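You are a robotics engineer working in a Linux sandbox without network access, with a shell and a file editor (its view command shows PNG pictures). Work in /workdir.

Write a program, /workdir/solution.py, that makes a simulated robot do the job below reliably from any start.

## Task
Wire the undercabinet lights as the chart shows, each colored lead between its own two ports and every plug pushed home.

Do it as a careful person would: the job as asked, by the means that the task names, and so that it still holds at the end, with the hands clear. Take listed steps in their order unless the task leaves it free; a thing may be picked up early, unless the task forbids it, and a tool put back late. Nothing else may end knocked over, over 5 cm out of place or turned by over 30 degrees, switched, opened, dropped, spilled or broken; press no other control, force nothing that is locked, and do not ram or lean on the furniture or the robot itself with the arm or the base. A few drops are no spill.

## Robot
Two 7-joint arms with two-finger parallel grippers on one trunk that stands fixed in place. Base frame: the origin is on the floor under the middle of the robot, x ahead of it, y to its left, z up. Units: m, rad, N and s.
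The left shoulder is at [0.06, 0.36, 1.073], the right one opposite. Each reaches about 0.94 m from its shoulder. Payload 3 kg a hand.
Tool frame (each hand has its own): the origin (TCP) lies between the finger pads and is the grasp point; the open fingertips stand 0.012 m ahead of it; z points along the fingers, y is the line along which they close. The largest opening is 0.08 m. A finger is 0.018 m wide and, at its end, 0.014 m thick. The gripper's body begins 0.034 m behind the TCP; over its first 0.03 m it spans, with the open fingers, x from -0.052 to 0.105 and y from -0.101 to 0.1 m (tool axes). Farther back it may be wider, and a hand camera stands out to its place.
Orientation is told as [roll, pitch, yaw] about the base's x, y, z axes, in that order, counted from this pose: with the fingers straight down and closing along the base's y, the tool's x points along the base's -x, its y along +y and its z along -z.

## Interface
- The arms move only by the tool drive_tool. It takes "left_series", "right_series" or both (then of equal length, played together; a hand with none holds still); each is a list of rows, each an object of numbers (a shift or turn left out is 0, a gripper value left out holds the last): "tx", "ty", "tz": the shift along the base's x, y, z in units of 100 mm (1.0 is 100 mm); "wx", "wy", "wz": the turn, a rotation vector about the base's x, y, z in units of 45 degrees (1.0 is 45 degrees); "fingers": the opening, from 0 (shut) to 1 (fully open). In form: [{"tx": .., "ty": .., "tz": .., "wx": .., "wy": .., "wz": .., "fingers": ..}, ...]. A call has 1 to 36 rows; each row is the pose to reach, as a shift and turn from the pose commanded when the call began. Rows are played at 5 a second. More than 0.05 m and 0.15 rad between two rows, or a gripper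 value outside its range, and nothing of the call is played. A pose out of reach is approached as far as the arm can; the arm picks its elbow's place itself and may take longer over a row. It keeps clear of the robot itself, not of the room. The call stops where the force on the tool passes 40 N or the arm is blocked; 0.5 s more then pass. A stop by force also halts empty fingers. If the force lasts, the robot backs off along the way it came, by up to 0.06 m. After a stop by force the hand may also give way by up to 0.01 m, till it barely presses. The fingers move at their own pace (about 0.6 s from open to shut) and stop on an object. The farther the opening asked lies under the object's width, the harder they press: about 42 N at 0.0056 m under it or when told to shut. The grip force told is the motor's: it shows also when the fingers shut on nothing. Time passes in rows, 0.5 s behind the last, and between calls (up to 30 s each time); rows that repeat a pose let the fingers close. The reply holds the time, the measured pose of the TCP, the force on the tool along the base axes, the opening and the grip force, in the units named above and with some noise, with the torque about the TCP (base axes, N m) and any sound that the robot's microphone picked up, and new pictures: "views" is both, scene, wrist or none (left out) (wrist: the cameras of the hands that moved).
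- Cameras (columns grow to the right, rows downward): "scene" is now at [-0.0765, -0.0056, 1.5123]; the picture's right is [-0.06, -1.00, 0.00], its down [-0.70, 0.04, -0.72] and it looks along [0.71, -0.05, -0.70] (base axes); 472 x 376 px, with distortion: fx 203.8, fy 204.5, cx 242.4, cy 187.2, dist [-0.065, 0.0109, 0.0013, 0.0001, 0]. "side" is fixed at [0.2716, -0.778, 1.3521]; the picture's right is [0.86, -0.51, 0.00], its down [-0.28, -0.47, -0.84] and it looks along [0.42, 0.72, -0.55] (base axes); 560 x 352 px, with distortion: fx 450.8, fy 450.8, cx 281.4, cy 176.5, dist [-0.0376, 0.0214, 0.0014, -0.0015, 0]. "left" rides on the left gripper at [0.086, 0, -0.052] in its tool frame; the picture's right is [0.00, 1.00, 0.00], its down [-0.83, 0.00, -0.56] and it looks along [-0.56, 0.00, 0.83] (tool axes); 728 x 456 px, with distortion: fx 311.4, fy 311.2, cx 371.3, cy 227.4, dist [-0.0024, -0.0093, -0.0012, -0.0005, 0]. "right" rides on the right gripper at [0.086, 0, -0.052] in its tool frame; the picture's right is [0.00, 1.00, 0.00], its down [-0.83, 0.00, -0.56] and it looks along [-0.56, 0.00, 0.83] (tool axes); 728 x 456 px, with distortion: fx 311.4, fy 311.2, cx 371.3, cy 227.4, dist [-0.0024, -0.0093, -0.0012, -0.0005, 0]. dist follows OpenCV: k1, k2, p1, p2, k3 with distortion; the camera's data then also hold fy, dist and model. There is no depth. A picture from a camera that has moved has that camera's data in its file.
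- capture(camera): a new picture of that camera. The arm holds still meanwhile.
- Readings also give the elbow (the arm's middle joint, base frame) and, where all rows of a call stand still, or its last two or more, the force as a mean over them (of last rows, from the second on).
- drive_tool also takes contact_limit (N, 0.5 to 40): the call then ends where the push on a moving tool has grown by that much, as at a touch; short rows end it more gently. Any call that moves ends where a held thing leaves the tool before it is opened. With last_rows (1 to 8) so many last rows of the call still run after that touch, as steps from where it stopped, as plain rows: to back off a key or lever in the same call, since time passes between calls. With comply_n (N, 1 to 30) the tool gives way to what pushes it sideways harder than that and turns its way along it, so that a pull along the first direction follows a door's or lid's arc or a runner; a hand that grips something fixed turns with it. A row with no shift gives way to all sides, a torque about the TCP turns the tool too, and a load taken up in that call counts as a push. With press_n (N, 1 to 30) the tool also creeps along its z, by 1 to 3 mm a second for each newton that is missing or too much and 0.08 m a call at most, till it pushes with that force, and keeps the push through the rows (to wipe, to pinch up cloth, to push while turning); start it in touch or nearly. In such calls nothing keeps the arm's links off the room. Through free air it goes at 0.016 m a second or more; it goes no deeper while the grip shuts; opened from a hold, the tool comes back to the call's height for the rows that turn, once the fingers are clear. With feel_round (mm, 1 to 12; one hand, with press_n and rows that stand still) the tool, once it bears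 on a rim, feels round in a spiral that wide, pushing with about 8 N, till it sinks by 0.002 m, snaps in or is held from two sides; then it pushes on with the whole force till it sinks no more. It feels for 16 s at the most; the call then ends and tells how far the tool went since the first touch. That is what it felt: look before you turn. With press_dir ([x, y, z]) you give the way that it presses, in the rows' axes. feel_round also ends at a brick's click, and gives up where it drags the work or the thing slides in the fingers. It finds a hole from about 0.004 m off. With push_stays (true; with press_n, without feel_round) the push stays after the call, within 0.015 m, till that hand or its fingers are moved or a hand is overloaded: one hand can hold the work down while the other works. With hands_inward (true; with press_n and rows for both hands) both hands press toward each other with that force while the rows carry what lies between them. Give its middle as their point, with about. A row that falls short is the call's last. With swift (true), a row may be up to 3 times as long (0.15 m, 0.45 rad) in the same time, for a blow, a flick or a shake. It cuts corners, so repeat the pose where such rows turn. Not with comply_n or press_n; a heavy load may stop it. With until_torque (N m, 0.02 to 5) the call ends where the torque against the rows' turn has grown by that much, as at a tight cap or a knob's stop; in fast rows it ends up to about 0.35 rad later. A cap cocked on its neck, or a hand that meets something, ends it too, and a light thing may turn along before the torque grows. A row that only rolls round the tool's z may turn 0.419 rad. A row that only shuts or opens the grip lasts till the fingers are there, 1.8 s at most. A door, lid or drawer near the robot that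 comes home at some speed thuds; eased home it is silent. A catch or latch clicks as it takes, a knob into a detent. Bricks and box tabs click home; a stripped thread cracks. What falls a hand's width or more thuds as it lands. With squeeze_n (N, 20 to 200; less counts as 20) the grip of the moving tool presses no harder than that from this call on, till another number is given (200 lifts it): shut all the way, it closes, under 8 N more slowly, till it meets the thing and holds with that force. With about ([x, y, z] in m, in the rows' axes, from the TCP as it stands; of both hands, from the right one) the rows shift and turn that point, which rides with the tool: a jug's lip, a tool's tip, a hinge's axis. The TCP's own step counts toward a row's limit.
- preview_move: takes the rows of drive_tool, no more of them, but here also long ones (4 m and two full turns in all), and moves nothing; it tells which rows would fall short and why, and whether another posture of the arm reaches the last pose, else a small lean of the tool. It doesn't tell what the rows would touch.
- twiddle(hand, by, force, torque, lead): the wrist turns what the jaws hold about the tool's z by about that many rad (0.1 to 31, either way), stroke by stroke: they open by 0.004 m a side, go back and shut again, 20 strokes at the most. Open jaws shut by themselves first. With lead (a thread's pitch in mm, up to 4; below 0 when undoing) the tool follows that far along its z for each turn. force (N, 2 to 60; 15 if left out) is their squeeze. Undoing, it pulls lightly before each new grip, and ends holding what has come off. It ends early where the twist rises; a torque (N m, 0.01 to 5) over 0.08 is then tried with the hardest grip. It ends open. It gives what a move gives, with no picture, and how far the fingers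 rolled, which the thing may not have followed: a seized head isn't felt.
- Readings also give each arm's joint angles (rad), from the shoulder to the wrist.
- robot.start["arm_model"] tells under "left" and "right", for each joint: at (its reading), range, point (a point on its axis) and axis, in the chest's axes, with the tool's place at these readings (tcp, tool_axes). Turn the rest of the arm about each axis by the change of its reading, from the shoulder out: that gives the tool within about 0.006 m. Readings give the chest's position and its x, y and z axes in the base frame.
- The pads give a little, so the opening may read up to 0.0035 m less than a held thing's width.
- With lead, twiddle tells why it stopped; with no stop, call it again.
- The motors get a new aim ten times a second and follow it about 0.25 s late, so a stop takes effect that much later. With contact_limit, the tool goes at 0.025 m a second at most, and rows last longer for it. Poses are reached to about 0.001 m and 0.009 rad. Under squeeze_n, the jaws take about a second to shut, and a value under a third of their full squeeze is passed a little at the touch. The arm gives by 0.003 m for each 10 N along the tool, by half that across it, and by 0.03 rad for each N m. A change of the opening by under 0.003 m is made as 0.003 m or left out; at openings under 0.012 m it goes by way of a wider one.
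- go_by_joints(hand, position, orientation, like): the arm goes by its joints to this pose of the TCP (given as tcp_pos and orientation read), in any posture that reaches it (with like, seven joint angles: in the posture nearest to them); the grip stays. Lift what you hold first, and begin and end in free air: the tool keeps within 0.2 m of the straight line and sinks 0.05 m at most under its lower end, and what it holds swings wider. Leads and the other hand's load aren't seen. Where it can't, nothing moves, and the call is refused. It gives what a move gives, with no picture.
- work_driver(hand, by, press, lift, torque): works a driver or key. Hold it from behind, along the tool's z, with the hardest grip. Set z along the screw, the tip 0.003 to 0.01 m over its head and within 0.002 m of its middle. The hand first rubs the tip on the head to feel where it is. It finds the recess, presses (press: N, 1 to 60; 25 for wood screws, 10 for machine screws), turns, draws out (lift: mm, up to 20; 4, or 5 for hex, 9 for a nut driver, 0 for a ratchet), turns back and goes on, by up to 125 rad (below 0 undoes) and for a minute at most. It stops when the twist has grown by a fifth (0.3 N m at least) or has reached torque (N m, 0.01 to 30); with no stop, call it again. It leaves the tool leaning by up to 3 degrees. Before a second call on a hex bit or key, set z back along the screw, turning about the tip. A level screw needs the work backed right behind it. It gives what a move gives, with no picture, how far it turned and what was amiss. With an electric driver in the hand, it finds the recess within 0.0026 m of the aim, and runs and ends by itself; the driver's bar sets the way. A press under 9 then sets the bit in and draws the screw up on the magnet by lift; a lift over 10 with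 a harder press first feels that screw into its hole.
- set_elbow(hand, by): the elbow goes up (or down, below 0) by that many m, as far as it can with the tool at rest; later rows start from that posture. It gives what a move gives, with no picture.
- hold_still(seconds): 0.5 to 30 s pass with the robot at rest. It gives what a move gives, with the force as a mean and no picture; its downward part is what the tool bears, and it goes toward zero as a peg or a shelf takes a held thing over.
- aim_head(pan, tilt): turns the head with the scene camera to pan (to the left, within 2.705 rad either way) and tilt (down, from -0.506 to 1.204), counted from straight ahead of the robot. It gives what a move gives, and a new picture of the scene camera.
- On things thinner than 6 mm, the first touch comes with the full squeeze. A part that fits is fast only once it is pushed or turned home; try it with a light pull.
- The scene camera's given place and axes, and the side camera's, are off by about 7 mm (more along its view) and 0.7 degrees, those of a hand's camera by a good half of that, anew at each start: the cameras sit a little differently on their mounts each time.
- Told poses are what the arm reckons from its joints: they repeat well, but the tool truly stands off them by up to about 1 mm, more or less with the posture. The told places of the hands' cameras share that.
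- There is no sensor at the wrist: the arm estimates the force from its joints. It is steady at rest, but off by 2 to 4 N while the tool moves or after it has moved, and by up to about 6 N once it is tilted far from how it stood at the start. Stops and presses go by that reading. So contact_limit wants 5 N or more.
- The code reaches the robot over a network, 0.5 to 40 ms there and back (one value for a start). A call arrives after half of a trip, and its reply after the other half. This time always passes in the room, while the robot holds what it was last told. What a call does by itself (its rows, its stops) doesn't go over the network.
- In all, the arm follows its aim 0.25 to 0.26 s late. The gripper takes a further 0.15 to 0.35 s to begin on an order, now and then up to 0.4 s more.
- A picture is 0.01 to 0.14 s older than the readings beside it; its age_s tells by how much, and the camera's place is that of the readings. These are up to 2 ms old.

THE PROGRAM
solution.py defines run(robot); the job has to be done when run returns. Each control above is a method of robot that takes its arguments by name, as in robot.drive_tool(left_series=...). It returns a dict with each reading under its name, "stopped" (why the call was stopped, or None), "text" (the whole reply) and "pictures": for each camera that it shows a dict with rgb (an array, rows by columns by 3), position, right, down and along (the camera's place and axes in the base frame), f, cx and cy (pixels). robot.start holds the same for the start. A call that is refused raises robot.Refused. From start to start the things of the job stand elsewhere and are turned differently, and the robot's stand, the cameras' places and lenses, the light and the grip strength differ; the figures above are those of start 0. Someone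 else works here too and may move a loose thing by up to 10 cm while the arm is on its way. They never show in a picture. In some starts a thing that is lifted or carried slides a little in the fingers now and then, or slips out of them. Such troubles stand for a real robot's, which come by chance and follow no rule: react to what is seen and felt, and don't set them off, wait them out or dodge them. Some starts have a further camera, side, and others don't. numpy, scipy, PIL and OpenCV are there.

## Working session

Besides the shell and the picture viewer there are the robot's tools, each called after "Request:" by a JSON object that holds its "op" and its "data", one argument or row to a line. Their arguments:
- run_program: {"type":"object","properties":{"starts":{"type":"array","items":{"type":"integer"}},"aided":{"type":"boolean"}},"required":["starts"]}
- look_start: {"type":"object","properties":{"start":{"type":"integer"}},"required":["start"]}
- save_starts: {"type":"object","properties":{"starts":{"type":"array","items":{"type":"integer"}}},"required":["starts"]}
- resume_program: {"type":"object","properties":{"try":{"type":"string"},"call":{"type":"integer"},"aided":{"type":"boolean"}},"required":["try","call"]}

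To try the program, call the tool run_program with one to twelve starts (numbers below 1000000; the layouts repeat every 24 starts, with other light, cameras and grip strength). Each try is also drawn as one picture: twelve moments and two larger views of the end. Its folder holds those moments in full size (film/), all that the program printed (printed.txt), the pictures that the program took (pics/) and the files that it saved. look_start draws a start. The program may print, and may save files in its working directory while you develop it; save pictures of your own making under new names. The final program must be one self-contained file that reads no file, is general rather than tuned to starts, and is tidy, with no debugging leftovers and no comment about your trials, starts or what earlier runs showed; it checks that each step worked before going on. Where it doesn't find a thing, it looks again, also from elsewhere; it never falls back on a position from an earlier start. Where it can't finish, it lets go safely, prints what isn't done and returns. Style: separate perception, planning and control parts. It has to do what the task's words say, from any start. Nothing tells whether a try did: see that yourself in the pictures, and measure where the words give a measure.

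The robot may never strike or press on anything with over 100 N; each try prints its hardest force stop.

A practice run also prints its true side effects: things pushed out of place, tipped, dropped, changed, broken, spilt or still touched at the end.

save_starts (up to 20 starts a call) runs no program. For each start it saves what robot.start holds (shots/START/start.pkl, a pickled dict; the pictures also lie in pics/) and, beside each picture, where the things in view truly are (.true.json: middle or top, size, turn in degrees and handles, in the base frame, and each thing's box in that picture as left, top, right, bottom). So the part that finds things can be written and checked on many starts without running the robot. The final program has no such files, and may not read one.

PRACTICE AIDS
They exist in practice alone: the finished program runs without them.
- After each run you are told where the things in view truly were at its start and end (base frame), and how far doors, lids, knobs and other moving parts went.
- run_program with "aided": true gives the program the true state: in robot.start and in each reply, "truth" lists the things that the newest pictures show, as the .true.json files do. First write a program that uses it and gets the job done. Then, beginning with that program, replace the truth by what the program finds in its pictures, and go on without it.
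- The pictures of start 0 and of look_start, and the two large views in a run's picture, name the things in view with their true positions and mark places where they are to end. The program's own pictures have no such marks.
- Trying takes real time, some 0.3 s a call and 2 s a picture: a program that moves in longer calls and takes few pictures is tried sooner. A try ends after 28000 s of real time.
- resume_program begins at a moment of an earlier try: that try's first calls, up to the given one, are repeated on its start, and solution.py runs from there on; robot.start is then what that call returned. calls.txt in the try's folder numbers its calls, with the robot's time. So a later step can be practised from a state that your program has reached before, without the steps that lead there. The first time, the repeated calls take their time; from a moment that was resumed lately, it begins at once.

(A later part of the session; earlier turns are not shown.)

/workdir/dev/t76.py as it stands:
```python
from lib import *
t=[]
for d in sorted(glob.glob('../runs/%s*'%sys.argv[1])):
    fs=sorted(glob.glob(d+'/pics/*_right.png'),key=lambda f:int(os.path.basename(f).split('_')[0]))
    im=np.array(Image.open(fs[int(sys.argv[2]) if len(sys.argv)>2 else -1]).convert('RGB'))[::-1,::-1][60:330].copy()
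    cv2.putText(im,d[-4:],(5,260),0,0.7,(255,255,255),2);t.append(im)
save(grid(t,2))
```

Request:
{"op": "run_program", "data": {
  "starts": [10020,10021,10022,10023,10024,10025,10026,10027,10028,10029,10030,10031]
}}

```text
start 10020: the program ran to its end; ended at 542 s after 252 calls; force stops 0; side effects: none; picture: runs/060_start10020/film.png
truly, at the start (base frame, m): yellow lead middle [0.594, 0.098, 0.743]; yellow plug middle [0.662, 0.17, 0.747], turned -59.0 degrees; yellow plug middle [0.69, 0.122, 0.747], turned -59.0 degrees; red lead middle [0.655, 0.009, 0.744]; red plug middle [0.727, 0.071, 0.747], turned -71.0 degrees; red plug middle [0.758, 0.02, 0.747], turned -67.0 degrees; blue lead middle [0.655, -0.019, 0.744]; blue plug middle [0.747, -0.066, 0.747], turned -131.0 degrees; blue plug middle [0.704, -0.101, 0.747], turned -130.0 degrees; black lead middle [0.641, -0.265, 0.743]; black plug middle [0.725, -0.21, 0.747], turned -72.0 degrees; black plug middle [0.742, -0.268, 0.747], turned -76.0 degrees; white lead middle [0.624, -0.361, 0.744]; white plug middle [0.738, -0.36, 0.747], turned -98.0 degrees; white plug middle [0.694, -0.392, 0.748], turned -90.0 degrees; green lead middle [0.609, -0.447, 0.744]
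truly, at the end (base frame, m): yellow lead middle [0.693, 0.049, 0.757]; yellow plug middle [0.786, 0.105, 0.775], turned -90.0 degrees; yellow plug middle [0.786, -0.005, 0.775], turned -90.0 degrees; red lead middle [0.704, 0.078, 0.759]; red plug middle [0.786, 0.174, 0.775], turned -89.0 degrees; red plug middle [0.785, 0.039, 0.775], turned -87.0 degrees; blue lead middle [0.694, -0.193, 0.758]; blue plug middle [0.785, -0.128, 0.776], turned -90.0 degrees; blue plug middle [0.786, -0.249, 0.775], turned -90.0 degrees; black lead middle [0.696, -0.126, 0.757]; black plug middle [0.786, -0.05, 0.775], turned -90.0 degrees; black plug middle [0.786, -0.204, 0.775], turned -90.0 degrees; white lead middle [0.692, -0.379, 0.757]; white plug middle [0.785, -0.339, 0.775], turned -90.0 degrees; white plug middle [0.786, -0.414, 0.775], turned -90.0 degrees; green lead middle [0.703, -0.397, 0.763]
All plugs are home.

start 10021: the program ran to its end; ended at 624 s after 286 calls; force stops 0; side effects: none; picture: runs/060_start10021/film.png
truly, at the start (base frame, m): yellow lead middle [0.606, 0.21, 0.744]; yellow plug middle [0.69, 0.279, 0.747], turned -61.0 degrees; yellow plug middle [0.695, 0.219, 0.747], turned -63.0 degrees; red lead middle [0.671, 0.182, 0.749]; red plug middle [0.721, 0.114, 0.748], turned 49.0 degrees; red plug middle [0.693, 0.093, 0.747], turned 3.0 degrees; blue lead middle [0.558, -0.063, 0.742]; blue plug middle [0.647, -0.02, 0.747], turned -80.0 degrees; blue plug middle [0.657, -0.075, 0.747], turned -80.0 degrees; black lead middle [0.644, -0.129, 0.743]; black plug middle [0.734, -0.087, 0.747], turned -83.0 degrees; black plug middle [0.742, -0.143, 0.747], turned -83.0 degrees; white lead middle [0.661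, -0.307, 0.743]; white plug middle [0.734, -0.24, 0.747], turned -64.0 degrees; white plug middle [0.759, -0.29, 0.747], turned -64.0 degrees; green lead middle [0.684, -0.424, 0.743]
truly, at the end (base frame, m): yellow lead middle [0.693, 0.101, 0.757]; yellow plug middle [0.786, 0.155, 0.775], turned -90.0 degrees; yellow plug middle [0.786, 0.045, 0.775], turned -90.0 degrees; red lead middle [0.694, 0.157, 0.758]; red plug middle [0.786, 0.225, 0.775], turned -90.0 degrees; red plug middle [0.786, 0.09, 0.775], turned -90.0 degrees; blue lead middle [0.693, -0.136, 0.757]; blue plug middle [0.785, -0.078, 0.774], turned -91.0 degrees; blue plug middle [0.786, -0.199, 0.775], turned -90.0 degrees; black lead middle [0.695, -0.08, 0.758]; black plug middle [0.786, -0.001, 0.775], turned -89.0 degrees; black plug middle [0.786, -0.154, 0.775], turned -91.0 degrees; white lead middle [0.692, -0.329, 0.757]; white plug middle [0.786, -0.289, 0.775], turned -90.0 degrees; white plug middle [0.785, -0.364, 0.774], turned -90.0 degrees; green lead middle [0.703, -0.348, 0.76]
All plugs are home.

start 10022: the program ran to its end; ended at 508 s after 236 calls; force stops 0; side effects: none; picture: runs/060_start10022/film.png
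truly, at the start (base frame, m): yellow lead middle [0.6, 0.416, 0.743]; yellow plug middle [0.698, 0.424, 0.747], turned -101.0 degrees; yellow plug middle [0.687, 0.369, 0.747], turned -102.0 degrees; red lead middle [0.528, 0.236, 0.74]; red plug middle [0.608, 0.295, 0.747], turned -70.0 degrees; red plug middle [0.627, 0.242, 0.747], turned -70.0 degrees; blue lead middle [0.623, 0.189, 0.744]; blue plug middle [0.723, 0.214, 0.747], turned -98.0 degrees; blue plug middle [0.715, 0.159, 0.747], turned -98.0 degrees; black lead middle [0.651, 0.127, 0.743]; black plug middle [0.747, 0.104, 0.747], turned -120.0 degrees; black plug middle [0.719, 0.055, 0.747], turned -120.0 degrees; white lead middle [0.588, -0.073, 0.743]; white plug middle [0.684, -0.047, 0.747], turned -91.0 degrees; white plug middle [0.683, -0.103, 0.747], turned -91.0 degrees; green lead middle [0.677, -0.243, 0.743]
truly, at the end (base frame, m): yellow lead middle [0.693, 0.301, 0.757]; yellow plug middle [0.786, 0.355, 0.775], turned -90.0 degrees; yellow plug middle [0.786, 0.245, 0.775], turned -92.0 degrees; red lead middle [0.705, 0.343, 0.772]; red plug middle [0.786, 0.29, 0.776], turned 13.0 degrees; red plug middle [0.786, 0.424, 0.775], turned -89.0 degrees; blue lead middle [0.693, 0.054, 0.758]; blue plug middle [0.786, 0.122, 0.775], turned -90.0 degrees; blue plug middle [0.786, 0.001, 0.775], turned -90.0 degrees; black lead middle [0.695, 0.124, 0.76]; black plug middle [0.786, 0.2, 0.775], turned -90.0 degrees; black plug middle [0.786, 0.046, 0.775], turned -90.0 degrees; white lead middle [0.692, -0.127, 0.757]; white plug middle [0.786, -0.089, 0.775], turned -90.0 degrees; white plug middle [0.786, -0.164, 0.775], turned -90.0 degrees; green lead middle [0.703, -0.148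, 0.762]
All plugs are home.

start 10023: the program ran to its end; ended at 553 s after 253 calls; force stops 1, the hardest at 49 N; side effects: none; picture: runs/060_start10023/film.png
truly, at the start (base frame, m): yellow lead middle [0.601, 0.376, 0.743]; yellow plug middle [0.7, 0.381, 0.747], turned -104.0 degrees; yellow plug middle [0.686, 0.326, 0.747], turned -104.0 degrees; red lead middle [0.637, 0.227, 0.743]; red plug middle [0.733, 0.25, 0.747], turned -93.0 degrees; red plug middle [0.73, 0.194, 0.747], turned -93.0 degrees; blue lead middle [0.545, 0.003, 0.742]; blue plug middle [0.624, 0.063, 0.747], turned -69.0 degrees; blue plug middle [0.644, 0.011, 0.747], turned -69.0 degrees; black lead middle [0.608, -0.061, 0.743]; black plug middle [0.71, -0.053, 0.747], turned -115.0 degrees; black plug middle [0.686, -0.104, 0.747], turned -115.0 degrees; white lead middle [0.66, -0.191, 0.743]; white plug middle [0.754, -0.158, 0.747], turned -87.0 degrees; white plug middle [0.757, -0.213, 0.747], turned -87.0 degrees; green lead middle [0.565, -0.346, 0.743]
truly, at the end (base frame, m): yellow lead middle [0.704, 0.232, 0.761]; yellow plug middle [0.786, 0.255, 0.775], turned -90.0 degrees; yellow plug middle [0.786, 0.145, 0.775], turned -90.0 degrees; red lead middle [0.696, 0.245, 0.756]; red plug middle [0.786, 0.325, 0.775], turned -90.0 degrees; red plug middle [0.786, 0.19, 0.775], turned -90.0 degrees; blue lead middle [0.693, -0.038, 0.757]; blue plug middle [0.786, 0.022, 0.775], turned -90.0 degrees; blue plug middle [0.786, -0.099, 0.775], turned -90.0 degrees; black lead middle [0.698, 0.012, 0.757]; black plug middle [0.786, 0.1, 0.775], turned -90.0 degrees; black plug middle [0.786, -0.054, 0.775], turned -90.0 degrees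; white lead middle [0.709, -0.228, 0.761]; white plug middle [0.786, -0.189, 0.775], turned -90.0 degrees; white plug middle [0.786, -0.264, 0.775], turned -90.0 degrees; green lead middle [0.702, -0.25, 0.766]
All plugs are home.

start 10024: the program ran to its end; ended at 657 s after 294 calls; force stops 2, the hardest at 52 N; side effects: none; picture: runs/060_start10024/film.png
truly, at the start (base frame, m): yellow lead middle [0.575, 0.295, 0.743]; yellow plug middle [0.67, 0.267, 0.747], turned -123.0 degrees; yellow plug middle [0.639, 0.22, 0.747], turned -123.0 degrees; red lead middle [0.66, 0.124, 0.743]; red plug middle [0.752, 0.163, 0.747], turned -84.0 degrees; red plug middle [0.758, 0.107, 0.747], turned -84.0 degrees; blue lead middle [0.575, -0.039, 0.743]; blue plug middle [0.668, -0.004, 0.747], turned -86.0 degrees; blue plug middle [0.672, -0.06, 0.747], turned -86.0 degrees; black lead middle [0.653, -0.168, 0.743]; black plug middle [0.752, -0.159, 0.747], turned -101.0 degrees; black plug middle [0.742, -0.214, 0.747], turned -101.0 degrees; white lead middle [0.666, -0.337, 0.743]; white plug middle [0.74, -0.271, 0.747], turned -64.0 degrees; white plug middle [0.764, -0.321, 0.747], turned -64.0 degrees; green lead middle [0.635, -0.448, 0.743]
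truly, at the end (base frame, m): yellow lead middle [0.693, 0.1, 0.757]; yellow plug middle [0.785, 0.155, 0.774], turned -90.0 degrees; yellow plug middle [0.786, 0.045, 0.775], turned -90.0 degrees; red lead middle [0.694, 0.158, 0.757]; red plug middle [0.786, 0.225, 0.775], turned -90.0 degrees; red plug middle [0.786, 0.09, 0.775], turned -90.0 degrees; blue lead middle [0.699, -0.117, 0.757]; blue plug middle [0.786, -0.078, 0.775], turned -90.0 degrees; blue plug middle [0.786, -0.199, 0.775], turned -91.0 degrees; black lead middle [0.699, -0.092, 0.758]; black plug middle [0.786, 0.0, 0.775], turned -90.0 degrees; black plug middle [0.786, -0.154, 0.775], turned -90.0 degrees; white lead middle [0.692, -0.324, 0.757]; white plug middle [0.786, -0.289, 0.775], turned -90.0 degrees; white plug middle [0.786, -0.364, 0.775], turned -90.0 degrees; green lead middle [0.703, -0.35, 0.763]
All plugs are home. On the way: the plug did not go into its port (1).

start 10025: the program ran to its end; ended at 566 s after 258 calls; force stops 1, the hardest at 42 N; side effects: none; picture: runs/060_start10025/film.png
truly, at the start (base frame, m): yellow lead middle [0.618, 0.102, 0.744]; yellow plug middle [0.696, 0.16, 0.747], turned -71.0 degrees; yellow plug middle [0.717, 0.109, 0.747], turned -69.0 degrees; red lead middle [0.616, 0.082, 0.744]; red plug middle [0.712, 0.06, 0.748], turned -116.0 degrees; red plug middle [0.687, 0.015, 0.747], turned -115.0 degrees; blue lead middle [0.634, -0.097, 0.743]; blue plug middle [0.732, -0.078, 0.747], turned -95.0 degrees; blue plug middle [0.727, -0.134, 0.747], turned -95.0 degrees; black lead middle [0.602, -0.211, 0.743]; black plug middle [0.701, -0.213, 0.747], turned -108.0 degrees; black plug middle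 [0.684, -0.267, 0.747], turned -108.0 degrees; white lead middle [0.669, -0.329, 0.743]; white plug middle [0.768, -0.32, 0.747], turned -101.0 degrees; white plug middle [0.757, -0.374, 0.747], turned -101.0 degrees; green lead middle [0.583, -0.52, 0.743]
truly, at the end (base frame, m): yellow lead middle [0.694, 0.058, 0.756]; yellow plug middle [0.786, 0.105, 0.775], turned -90.0 degrees; yellow plug middle [0.786, -0.005, 0.775], turned -91.0 degrees; red lead middle [0.695, 0.107, 0.758]; red plug middle [0.786, 0.175, 0.775], turned -90.0 degrees; red plug middle [0.786, 0.04, 0.775], turned -90.0 degrees; blue lead middle [0.694, -0.174, 0.759]; blue plug middle [0.786, -0.128, 0.775], turned -90.0 degrees; blue plug middle [0.786, -0.248, 0.775], turned -90.0 degrees; black lead middle [0.702, -0.149, 0.761]; black plug middle [0.786, -0.05, 0.775], turned -89.0 degrees; black plug middle [0.786, -0.204, 0.775], turned -90.0 degrees; white lead middle [0.692, -0.375, 0.757]; white plug middle [0.786, -0.338, 0.775], turned -90.0 degrees; white plug middle [0.786, -0.414, 0.775], turned -89.0 degrees; green lead middle [0.703, -0.4, 0.763]
All plugs are home.

start 10026: the program ran to its end; ended at 640 s after 304 calls; force stops 0; side effects: none; picture: runs/060_start10026/film.png
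truly, at the start (base frame, m): yellow lead middle [0.674, 0.442, 0.743]; yellow plug middle [0.773, 0.44, 0.747], turned -108.0 degrees; yellow plug middle [0.755, 0.386, 0.747], turned -108.0 degrees; red lead middle [0.594, 0.329, 0.743]; red plug middle [0.693, 0.32, 0.747], turned -111.0 degrees; red plug middle [0.672, 0.268, 0.747], turned -111.0 degrees; blue lead middle [0.618, 0.205, 0.743]; blue plug middle [0.717, 0.191, 0.747], turned -114.0 degrees; blue plug middle [0.694, 0.14, 0.747], turned -114.0 degrees; black lead middle [0.665, -0.009, 0.743]; black plug middle [0.74, 0.051, 0.747], turned -61.0 degrees; black plug middle [0.767, 0.002, 0.747], turned -61.0 degrees; white lead middle [0.594, -0.09, 0.743]; white plug middle [0.688, -0.057, 0.747], turned -87.0 degrees; white plug middle [0.691, -0.113, 0.747], turned -87.0 degrees; green lead middle [0.683, -0.218, 0.743]
truly, at the end (base frame, m): yellow lead middle [0.695, 0.315, 0.758]; yellow plug middle [0.786, 0.355, 0.775], turned -90.0 degrees; yellow plug middle [0.786, 0.245, 0.775], turned -90.0 degrees; red lead middle [0.696, 0.341, 0.758]; red plug middle [0.786, 0.425, 0.775], turned -90.0 degrees; red plug middle [0.785, 0.291, 0.775], turned -92.0 degrees; blue lead middle [0.695, 0.062, 0.758]; blue plug middle [0.786, 0.122, 0.775], turned -90.0 degrees; blue plug middle [0.785, 0.001, 0.776], turned -89.0 degrees; black lead middle [0.696, 0.13, 0.757]; black plug middle [0.786, 0.2, 0.775], turned -90.0 degrees; black plug middle [0.786, 0.047, 0.775], turned -90.0 degrees; white lead middle [0.692, -0.127, 0.757]; white plug middle [0.786, -0.088, 0.775], turned -90.0 degrees; white plug middle [0.786, -0.164, 0.775], turned -90.0 degrees; green lead middle [0.703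, -0.148, 0.763]
All plugs are home. On the way: a lead has moved (1), the lead is caught (1).

start 10027: the program ran to its end; ended at 561 s after 262 calls; force stops 0; side effects: none; picture: runs/060_start10027/film.png
truly, at the start (base frame, m): yellow lead middle [0.554, 0.217, 0.742]; yellow plug middle [0.653, 0.212, 0.747], turned -109.0 degrees; yellow plug middle [0.634, 0.159, 0.747], turned -109.0 degrees; red lead middle [0.687, 0.133, 0.748]; red plug middle [0.754, 0.213, 0.747], turned -64.0 degrees; red plug middle [0.778, 0.162, 0.747], turned -64.0 degrees; blue lead middle [0.621, 0.089, 0.743]; blue plug middle [0.719, 0.074, 0.747], turned -115.0 degrees; blue plug middle [0.696, 0.024, 0.747], turned -115.0 degrees; black lead middle [0.598, -0.191, 0.743]; black plug middle [0.67, -0.123, 0.747], turned -63.0 degrees; black plug middle [0.696, -0.172, 0.747], turned -63.0 degrees; white lead middle [0.627, -0.314, 0.743]; white plug middle [0.699, -0.246, 0.747], turned -63.0 degrees; white plug middle [0.725, -0.296, 0.747], turned -63.0 degrees; green lead middle [0.639, -0.459, 0.743]
truly, at the end (base frame, m): yellow lead middle [0.693, 0.15, 0.757]; yellow plug middle [0.786, 0.205, 0.775], turned -90.0 degrees; yellow plug middle [0.786, 0.095, 0.775], turned -90.0 degrees; red lead middle [0.693, 0.198, 0.759]; red plug middle [0.786, 0.275, 0.775], turned -90.0 degrees; red plug middle [0.786, 0.14, 0.775], turned -90.0 degrees; blue lead middle [0.693, -0.088, 0.758]; blue plug middle [0.786, -0.028, 0.775], turned -90.0 degrees; blue plug middle [0.786, -0.149, 0.775], turned -90.0 degrees; black lead middle [0.696, -0.025, 0.757]; black plug middle [0.786, 0.05, 0.775], turned -90.0 degrees; black plug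 middle [0.786, -0.104, 0.775], turned -90.0 degrees; white lead middle [0.692, -0.277, 0.757]; white plug middle [0.786, -0.239, 0.775], turned -90.0 degrees; white plug middle [0.786, -0.314, 0.775], turned -90.0 degrees; green lead middle [0.703, -0.298, 0.763]
All plugs are home.

start 10028: the program ran to its end; ended at 607 s after 271 calls; force stops 3, the hardest at 46 N; side effects: none; picture: runs/060_start10028/film.png
truly, at the start (base frame, m): yellow lead middle [0.675, 0.249, 0.743]; yellow plug middle [0.76, 0.299, 0.747], turned -76.0 degrees; yellow plug middle [0.773, 0.245, 0.747], turned -76.0 degrees; red lead middle [0.537, 0.088, 0.741]; red plug middle [0.623, 0.138, 0.747], turned -77.0 degrees; red plug middle [0.636, 0.083, 0.747], turned -77.0 degrees; blue lead middle [0.547, -0.021, 0.742]; blue plug middle [0.638, 0.016, 0.747], turned -84.0 degrees; blue plug middle [0.644, -0.039, 0.747], turned -84.0 degrees; black lead middle [0.674, -0.141, 0.743]; black plug middle [0.746, -0.08, 0.747], turned -64.0 degrees; black plug middle [0.771, -0.13, 0.747], turned -64.0 degrees; white lead middle [0.59, -0.191, 0.743]; white plug middle [0.688, -0.206, 0.747], turned -116.0 degrees; white plug middle [0.664, -0.257, 0.747], turned -116.0 degrees; green lead middle [0.609, -0.296, 0.743]
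truly, at the end (base frame, m): yellow lead middle [0.693, 0.15, 0.757]; yellow plug middle [0.786, 0.205, 0.775], turned -90.0 degrees; yellow plug middle [0.786, 0.095, 0.775], turned -91.0 degrees; red lead middle [0.702, 0.205, 0.773]; red plug middle [0.786, 0.14, 0.775], turned 117.0 degrees; red plug middle [0.786, 0.275, 0.775], turned -90.0 degrees; blue lead middle [0.709, -0.064, 0.769]; blue plug middle [0.786, -0.149, 0.775], turned -91.0 degrees; blue plug middle [0.786, -0.028, 0.775], turned -79.0 degrees; black lead middle [0.696, -0.035, 0.759]; black plug middle [0.786, 0.049, 0.775], turned -89.0 degrees; black plug middle [0.785, -0.104, 0.775], turned -89.0 degrees; white lead middle [0.694, -0.283, 0.758]; white plug middle [0.785, -0.239, 0.775], turned -90.0 degrees; white plug middle [0.786, -0.314, 0.775], turned -90.0 degrees; green lead middle [0.705, -0.299, 0.757]
All plugs are home. On the way: the plug is harder to take than it seemed (1).

start 10029: the program ran to its end; ended at 545 s after 251 calls; force stops 1, the hardest at 41 N; side effects: none; picture: runs/060_start10029/film.png
truly, at the start (base frame, m): yellow lead middle [0.593, 0.374, 0.743]; yellow plug middle [0.691, 0.384, 0.747], turned -100.0 degrees; yellow plug middle [0.681, 0.329, 0.747], turned -100.0 degrees; red lead middle [0.6, 0.203, 0.743]; red plug middle [0.699, 0.205, 0.747], turned -105.0 degrees; red plug middle [0.685, 0.151, 0.747], turned -105.0 degrees; blue lead middle [0.586, 0.07, 0.744]; blue plug middle [0.679, 0.106, 0.747], turned -85.0 degrees; blue plug middle [0.684, 0.05, 0.747], turned -86.0 degrees; black lead middle [0.657, 0.047, 0.743]; black plug middle [0.756, 0.042, 0.747], turned -109.0 degrees; black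 plug middle [0.737, -0.011, 0.747], turned -109.0 degrees; white lead middle [0.61, -0.157, 0.743]; white plug middle [0.705, -0.128, 0.747], turned -89.0 degrees; white plug middle [0.706, -0.184, 0.747], turned -89.0 degrees; green lead middle [0.608, -0.274, 0.743]
truly, at the end (base frame, m): yellow lead middle [0.693, 0.2, 0.758]; yellow plug middle [0.786, 0.255, 0.775], turned -90.0 degrees; yellow plug middle [0.786, 0.145, 0.775], turned -90.0 degrees; red lead middle [0.694, 0.257, 0.756]; red plug middle [0.786, 0.325, 0.775], turned -90.0 degrees; red plug middle [0.786, 0.19, 0.775], turned -90.0 degrees; blue lead middle [0.693, -0.038, 0.758]; blue plug middle [0.786, 0.022, 0.775], turned -90.0 degrees; blue plug middle [0.786, -0.099, 0.775], turned -90.0 degrees; black lead middle [0.696, 0.025, 0.757]; black plug middle [0.786, 0.1, 0.775], turned -90.0 degrees; black plug middle [0.786, -0.054, 0.775], turned -90.0 degrees; white lead middle [0.692, -0.227, 0.757]; white plug middle [0.786, -0.189, 0.775], turned -90.0 degrees; white plug middle [0.786, -0.264, 0.775], turned -90.0 degrees; green lead middle [0.703, -0.25, 0.763]
All plugs are home.

start 10030: the program ran to its end; ended at 557 s after 253 calls; force stops 1, the hardest at 43 N; side effects: none; picture: runs/060_start10030/film.png
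truly, at the start (base frame, m): yellow lead middle [0.671, 0.18, 0.743]; yellow plug middle [0.751, 0.237, 0.747], turned -71.0 degrees; yellow plug middle [0.77, 0.184, 0.747], turned -71.0 degrees; red lead middle [0.645, 0.053, 0.743]; red plug middle [0.726, 0.11, 0.747], turned -71.0 degrees; red plug middle [0.744, 0.057, 0.747], turned -71.0 degrees; blue lead middle [0.572, -0.101, 0.743]; blue plug middle [0.638, -0.027, 0.747], turned -58.0 degrees; blue plug middle [0.668, -0.074, 0.747], turned -58.0 degrees; black lead middle [0.629, -0.233, 0.743]; black plug middle [0.686, -0.154, 0.747], turned -56.0 degrees; black plug middle [0.726, -0.199, 0.747], turned -54.0 degrees; white lead middle [0.613, -0.276, 0.745]; white plug middle [0.711, -0.299, 0.747], turned -116.0 degrees; white plug middle [0.684, -0.341, 0.747], turned -117.0 degrees; green lead middle [0.595, -0.399, 0.743]
truly, at the end (base frame, m): yellow lead middle [0.693, 0.102, 0.757]; yellow plug middle [0.786, 0.155, 0.775], turned -90.0 degrees; yellow plug middle [0.786, 0.045, 0.775], turned -90.0 degrees; red lead middle [0.694, 0.152, 0.757]; red plug middle [0.786, 0.225, 0.775], turned -90.0 degrees; red plug middle [0.786, 0.09, 0.775], turned -90.0 degrees; blue lead middle [0.696, -0.123, 0.757]; blue plug middle [0.786, -0.078, 0.775], turned -91.0 degrees; blue plug middle [0.786, -0.199, 0.775], turned -91.0 degrees; black lead middle [0.71, -0.091, 0.779]; black plug middle [0.785, -0.001, 0.775], turned -88.0 degrees; black plug middle [0.786, -0.154, 0.775], turned 90.0 degrees; white lead middle [0.692, -0.326, 0.757]; white plug middle [0.785, -0.289, 0.775], turned -90.0 degrees; white plug middle [0.786, -0.364, 0.775], turned -90.0 degrees; green lead middle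 [0.703, -0.348, 0.763]
All plugs are home. On the way: the lead is caught (1).

start 10031: the program ran to its end; ended at 526 s after 244 calls; force stops 0; side effects: none; picture: runs/060_start10031/film.png
truly, at the start (base frame, m): yellow lead middle [0.599, 0.23, 0.744]; yellow plug middle [0.684, 0.281, 0.747], turned -75.0 degrees; yellow plug middle [0.697, 0.227, 0.747], turned -76.0 degrees; red lead middle [0.598, 0.138, 0.745]; red plug middle [0.693, 0.162, 0.747], turned -92.0 degrees; red plug middle [0.693, 0.106, 0.747], turned -92.0 degrees; blue lead middle [0.639, 0.009, 0.743]; blue plug middle [0.738, 0.004, 0.747], turned -109.0 degrees; blue plug middle [0.72, -0.049, 0.747], turned -110.0 degrees; black lead middle [0.653, -0.141, 0.743]; black plug middle [0.736, -0.117, 0.747], turned -70.0 degrees; black plug middle [0.755, -0.17, 0.747], turned -70.0 degrees; white lead middle [0.593, -0.206, 0.743]; white plug middle [0.69, -0.187, 0.747], turned -95.0 degrees; white plug middle [0.685, -0.242, 0.747], turned -95.0 degrees; green lead middle [0.617, -0.396, 0.743]
truly, at the end (base frame, m): yellow lead middle [0.709, 0.16, 0.765]; yellow plug middle [0.785, 0.205, 0.775], turned -89.0 degrees; yellow plug middle [0.786, 0.095, 0.775], turned 90.0 degrees; red lead middle [0.702, 0.181, 0.77]; red plug middle [0.786, 0.275, 0.775], turned -89.0 degrees; red plug middle [0.786, 0.14, 0.775], turned -90.0 degrees; blue lead middle [0.694, -0.089, 0.757]; blue plug middle [0.786, -0.028, 0.775], turned -90.0 degrees; blue plug middle [0.786, -0.148, 0.775], turned -90.0 degrees; black lead middle [0.698, -0.008, 0.759]; black plug middle [0.786, 0.05, 0.775], turned -89.0 degrees; black plug middle [0.786, -0.103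, 0.775], turned -90.0 degrees; white lead middle [0.692, -0.279, 0.756]; white plug middle [0.785, -0.238, 0.774], turned -90.0 degrees; white plug middle [0.786, -0.314, 0.775], turned -90.0 degrees; green lead middle [0.703, -0.299, 0.762]
All plugs are home.
```

```bash
cd /workdir/dev; cmp ../solution.py solution_060.py && echo same; python t76.py 060
```

```text
same
```

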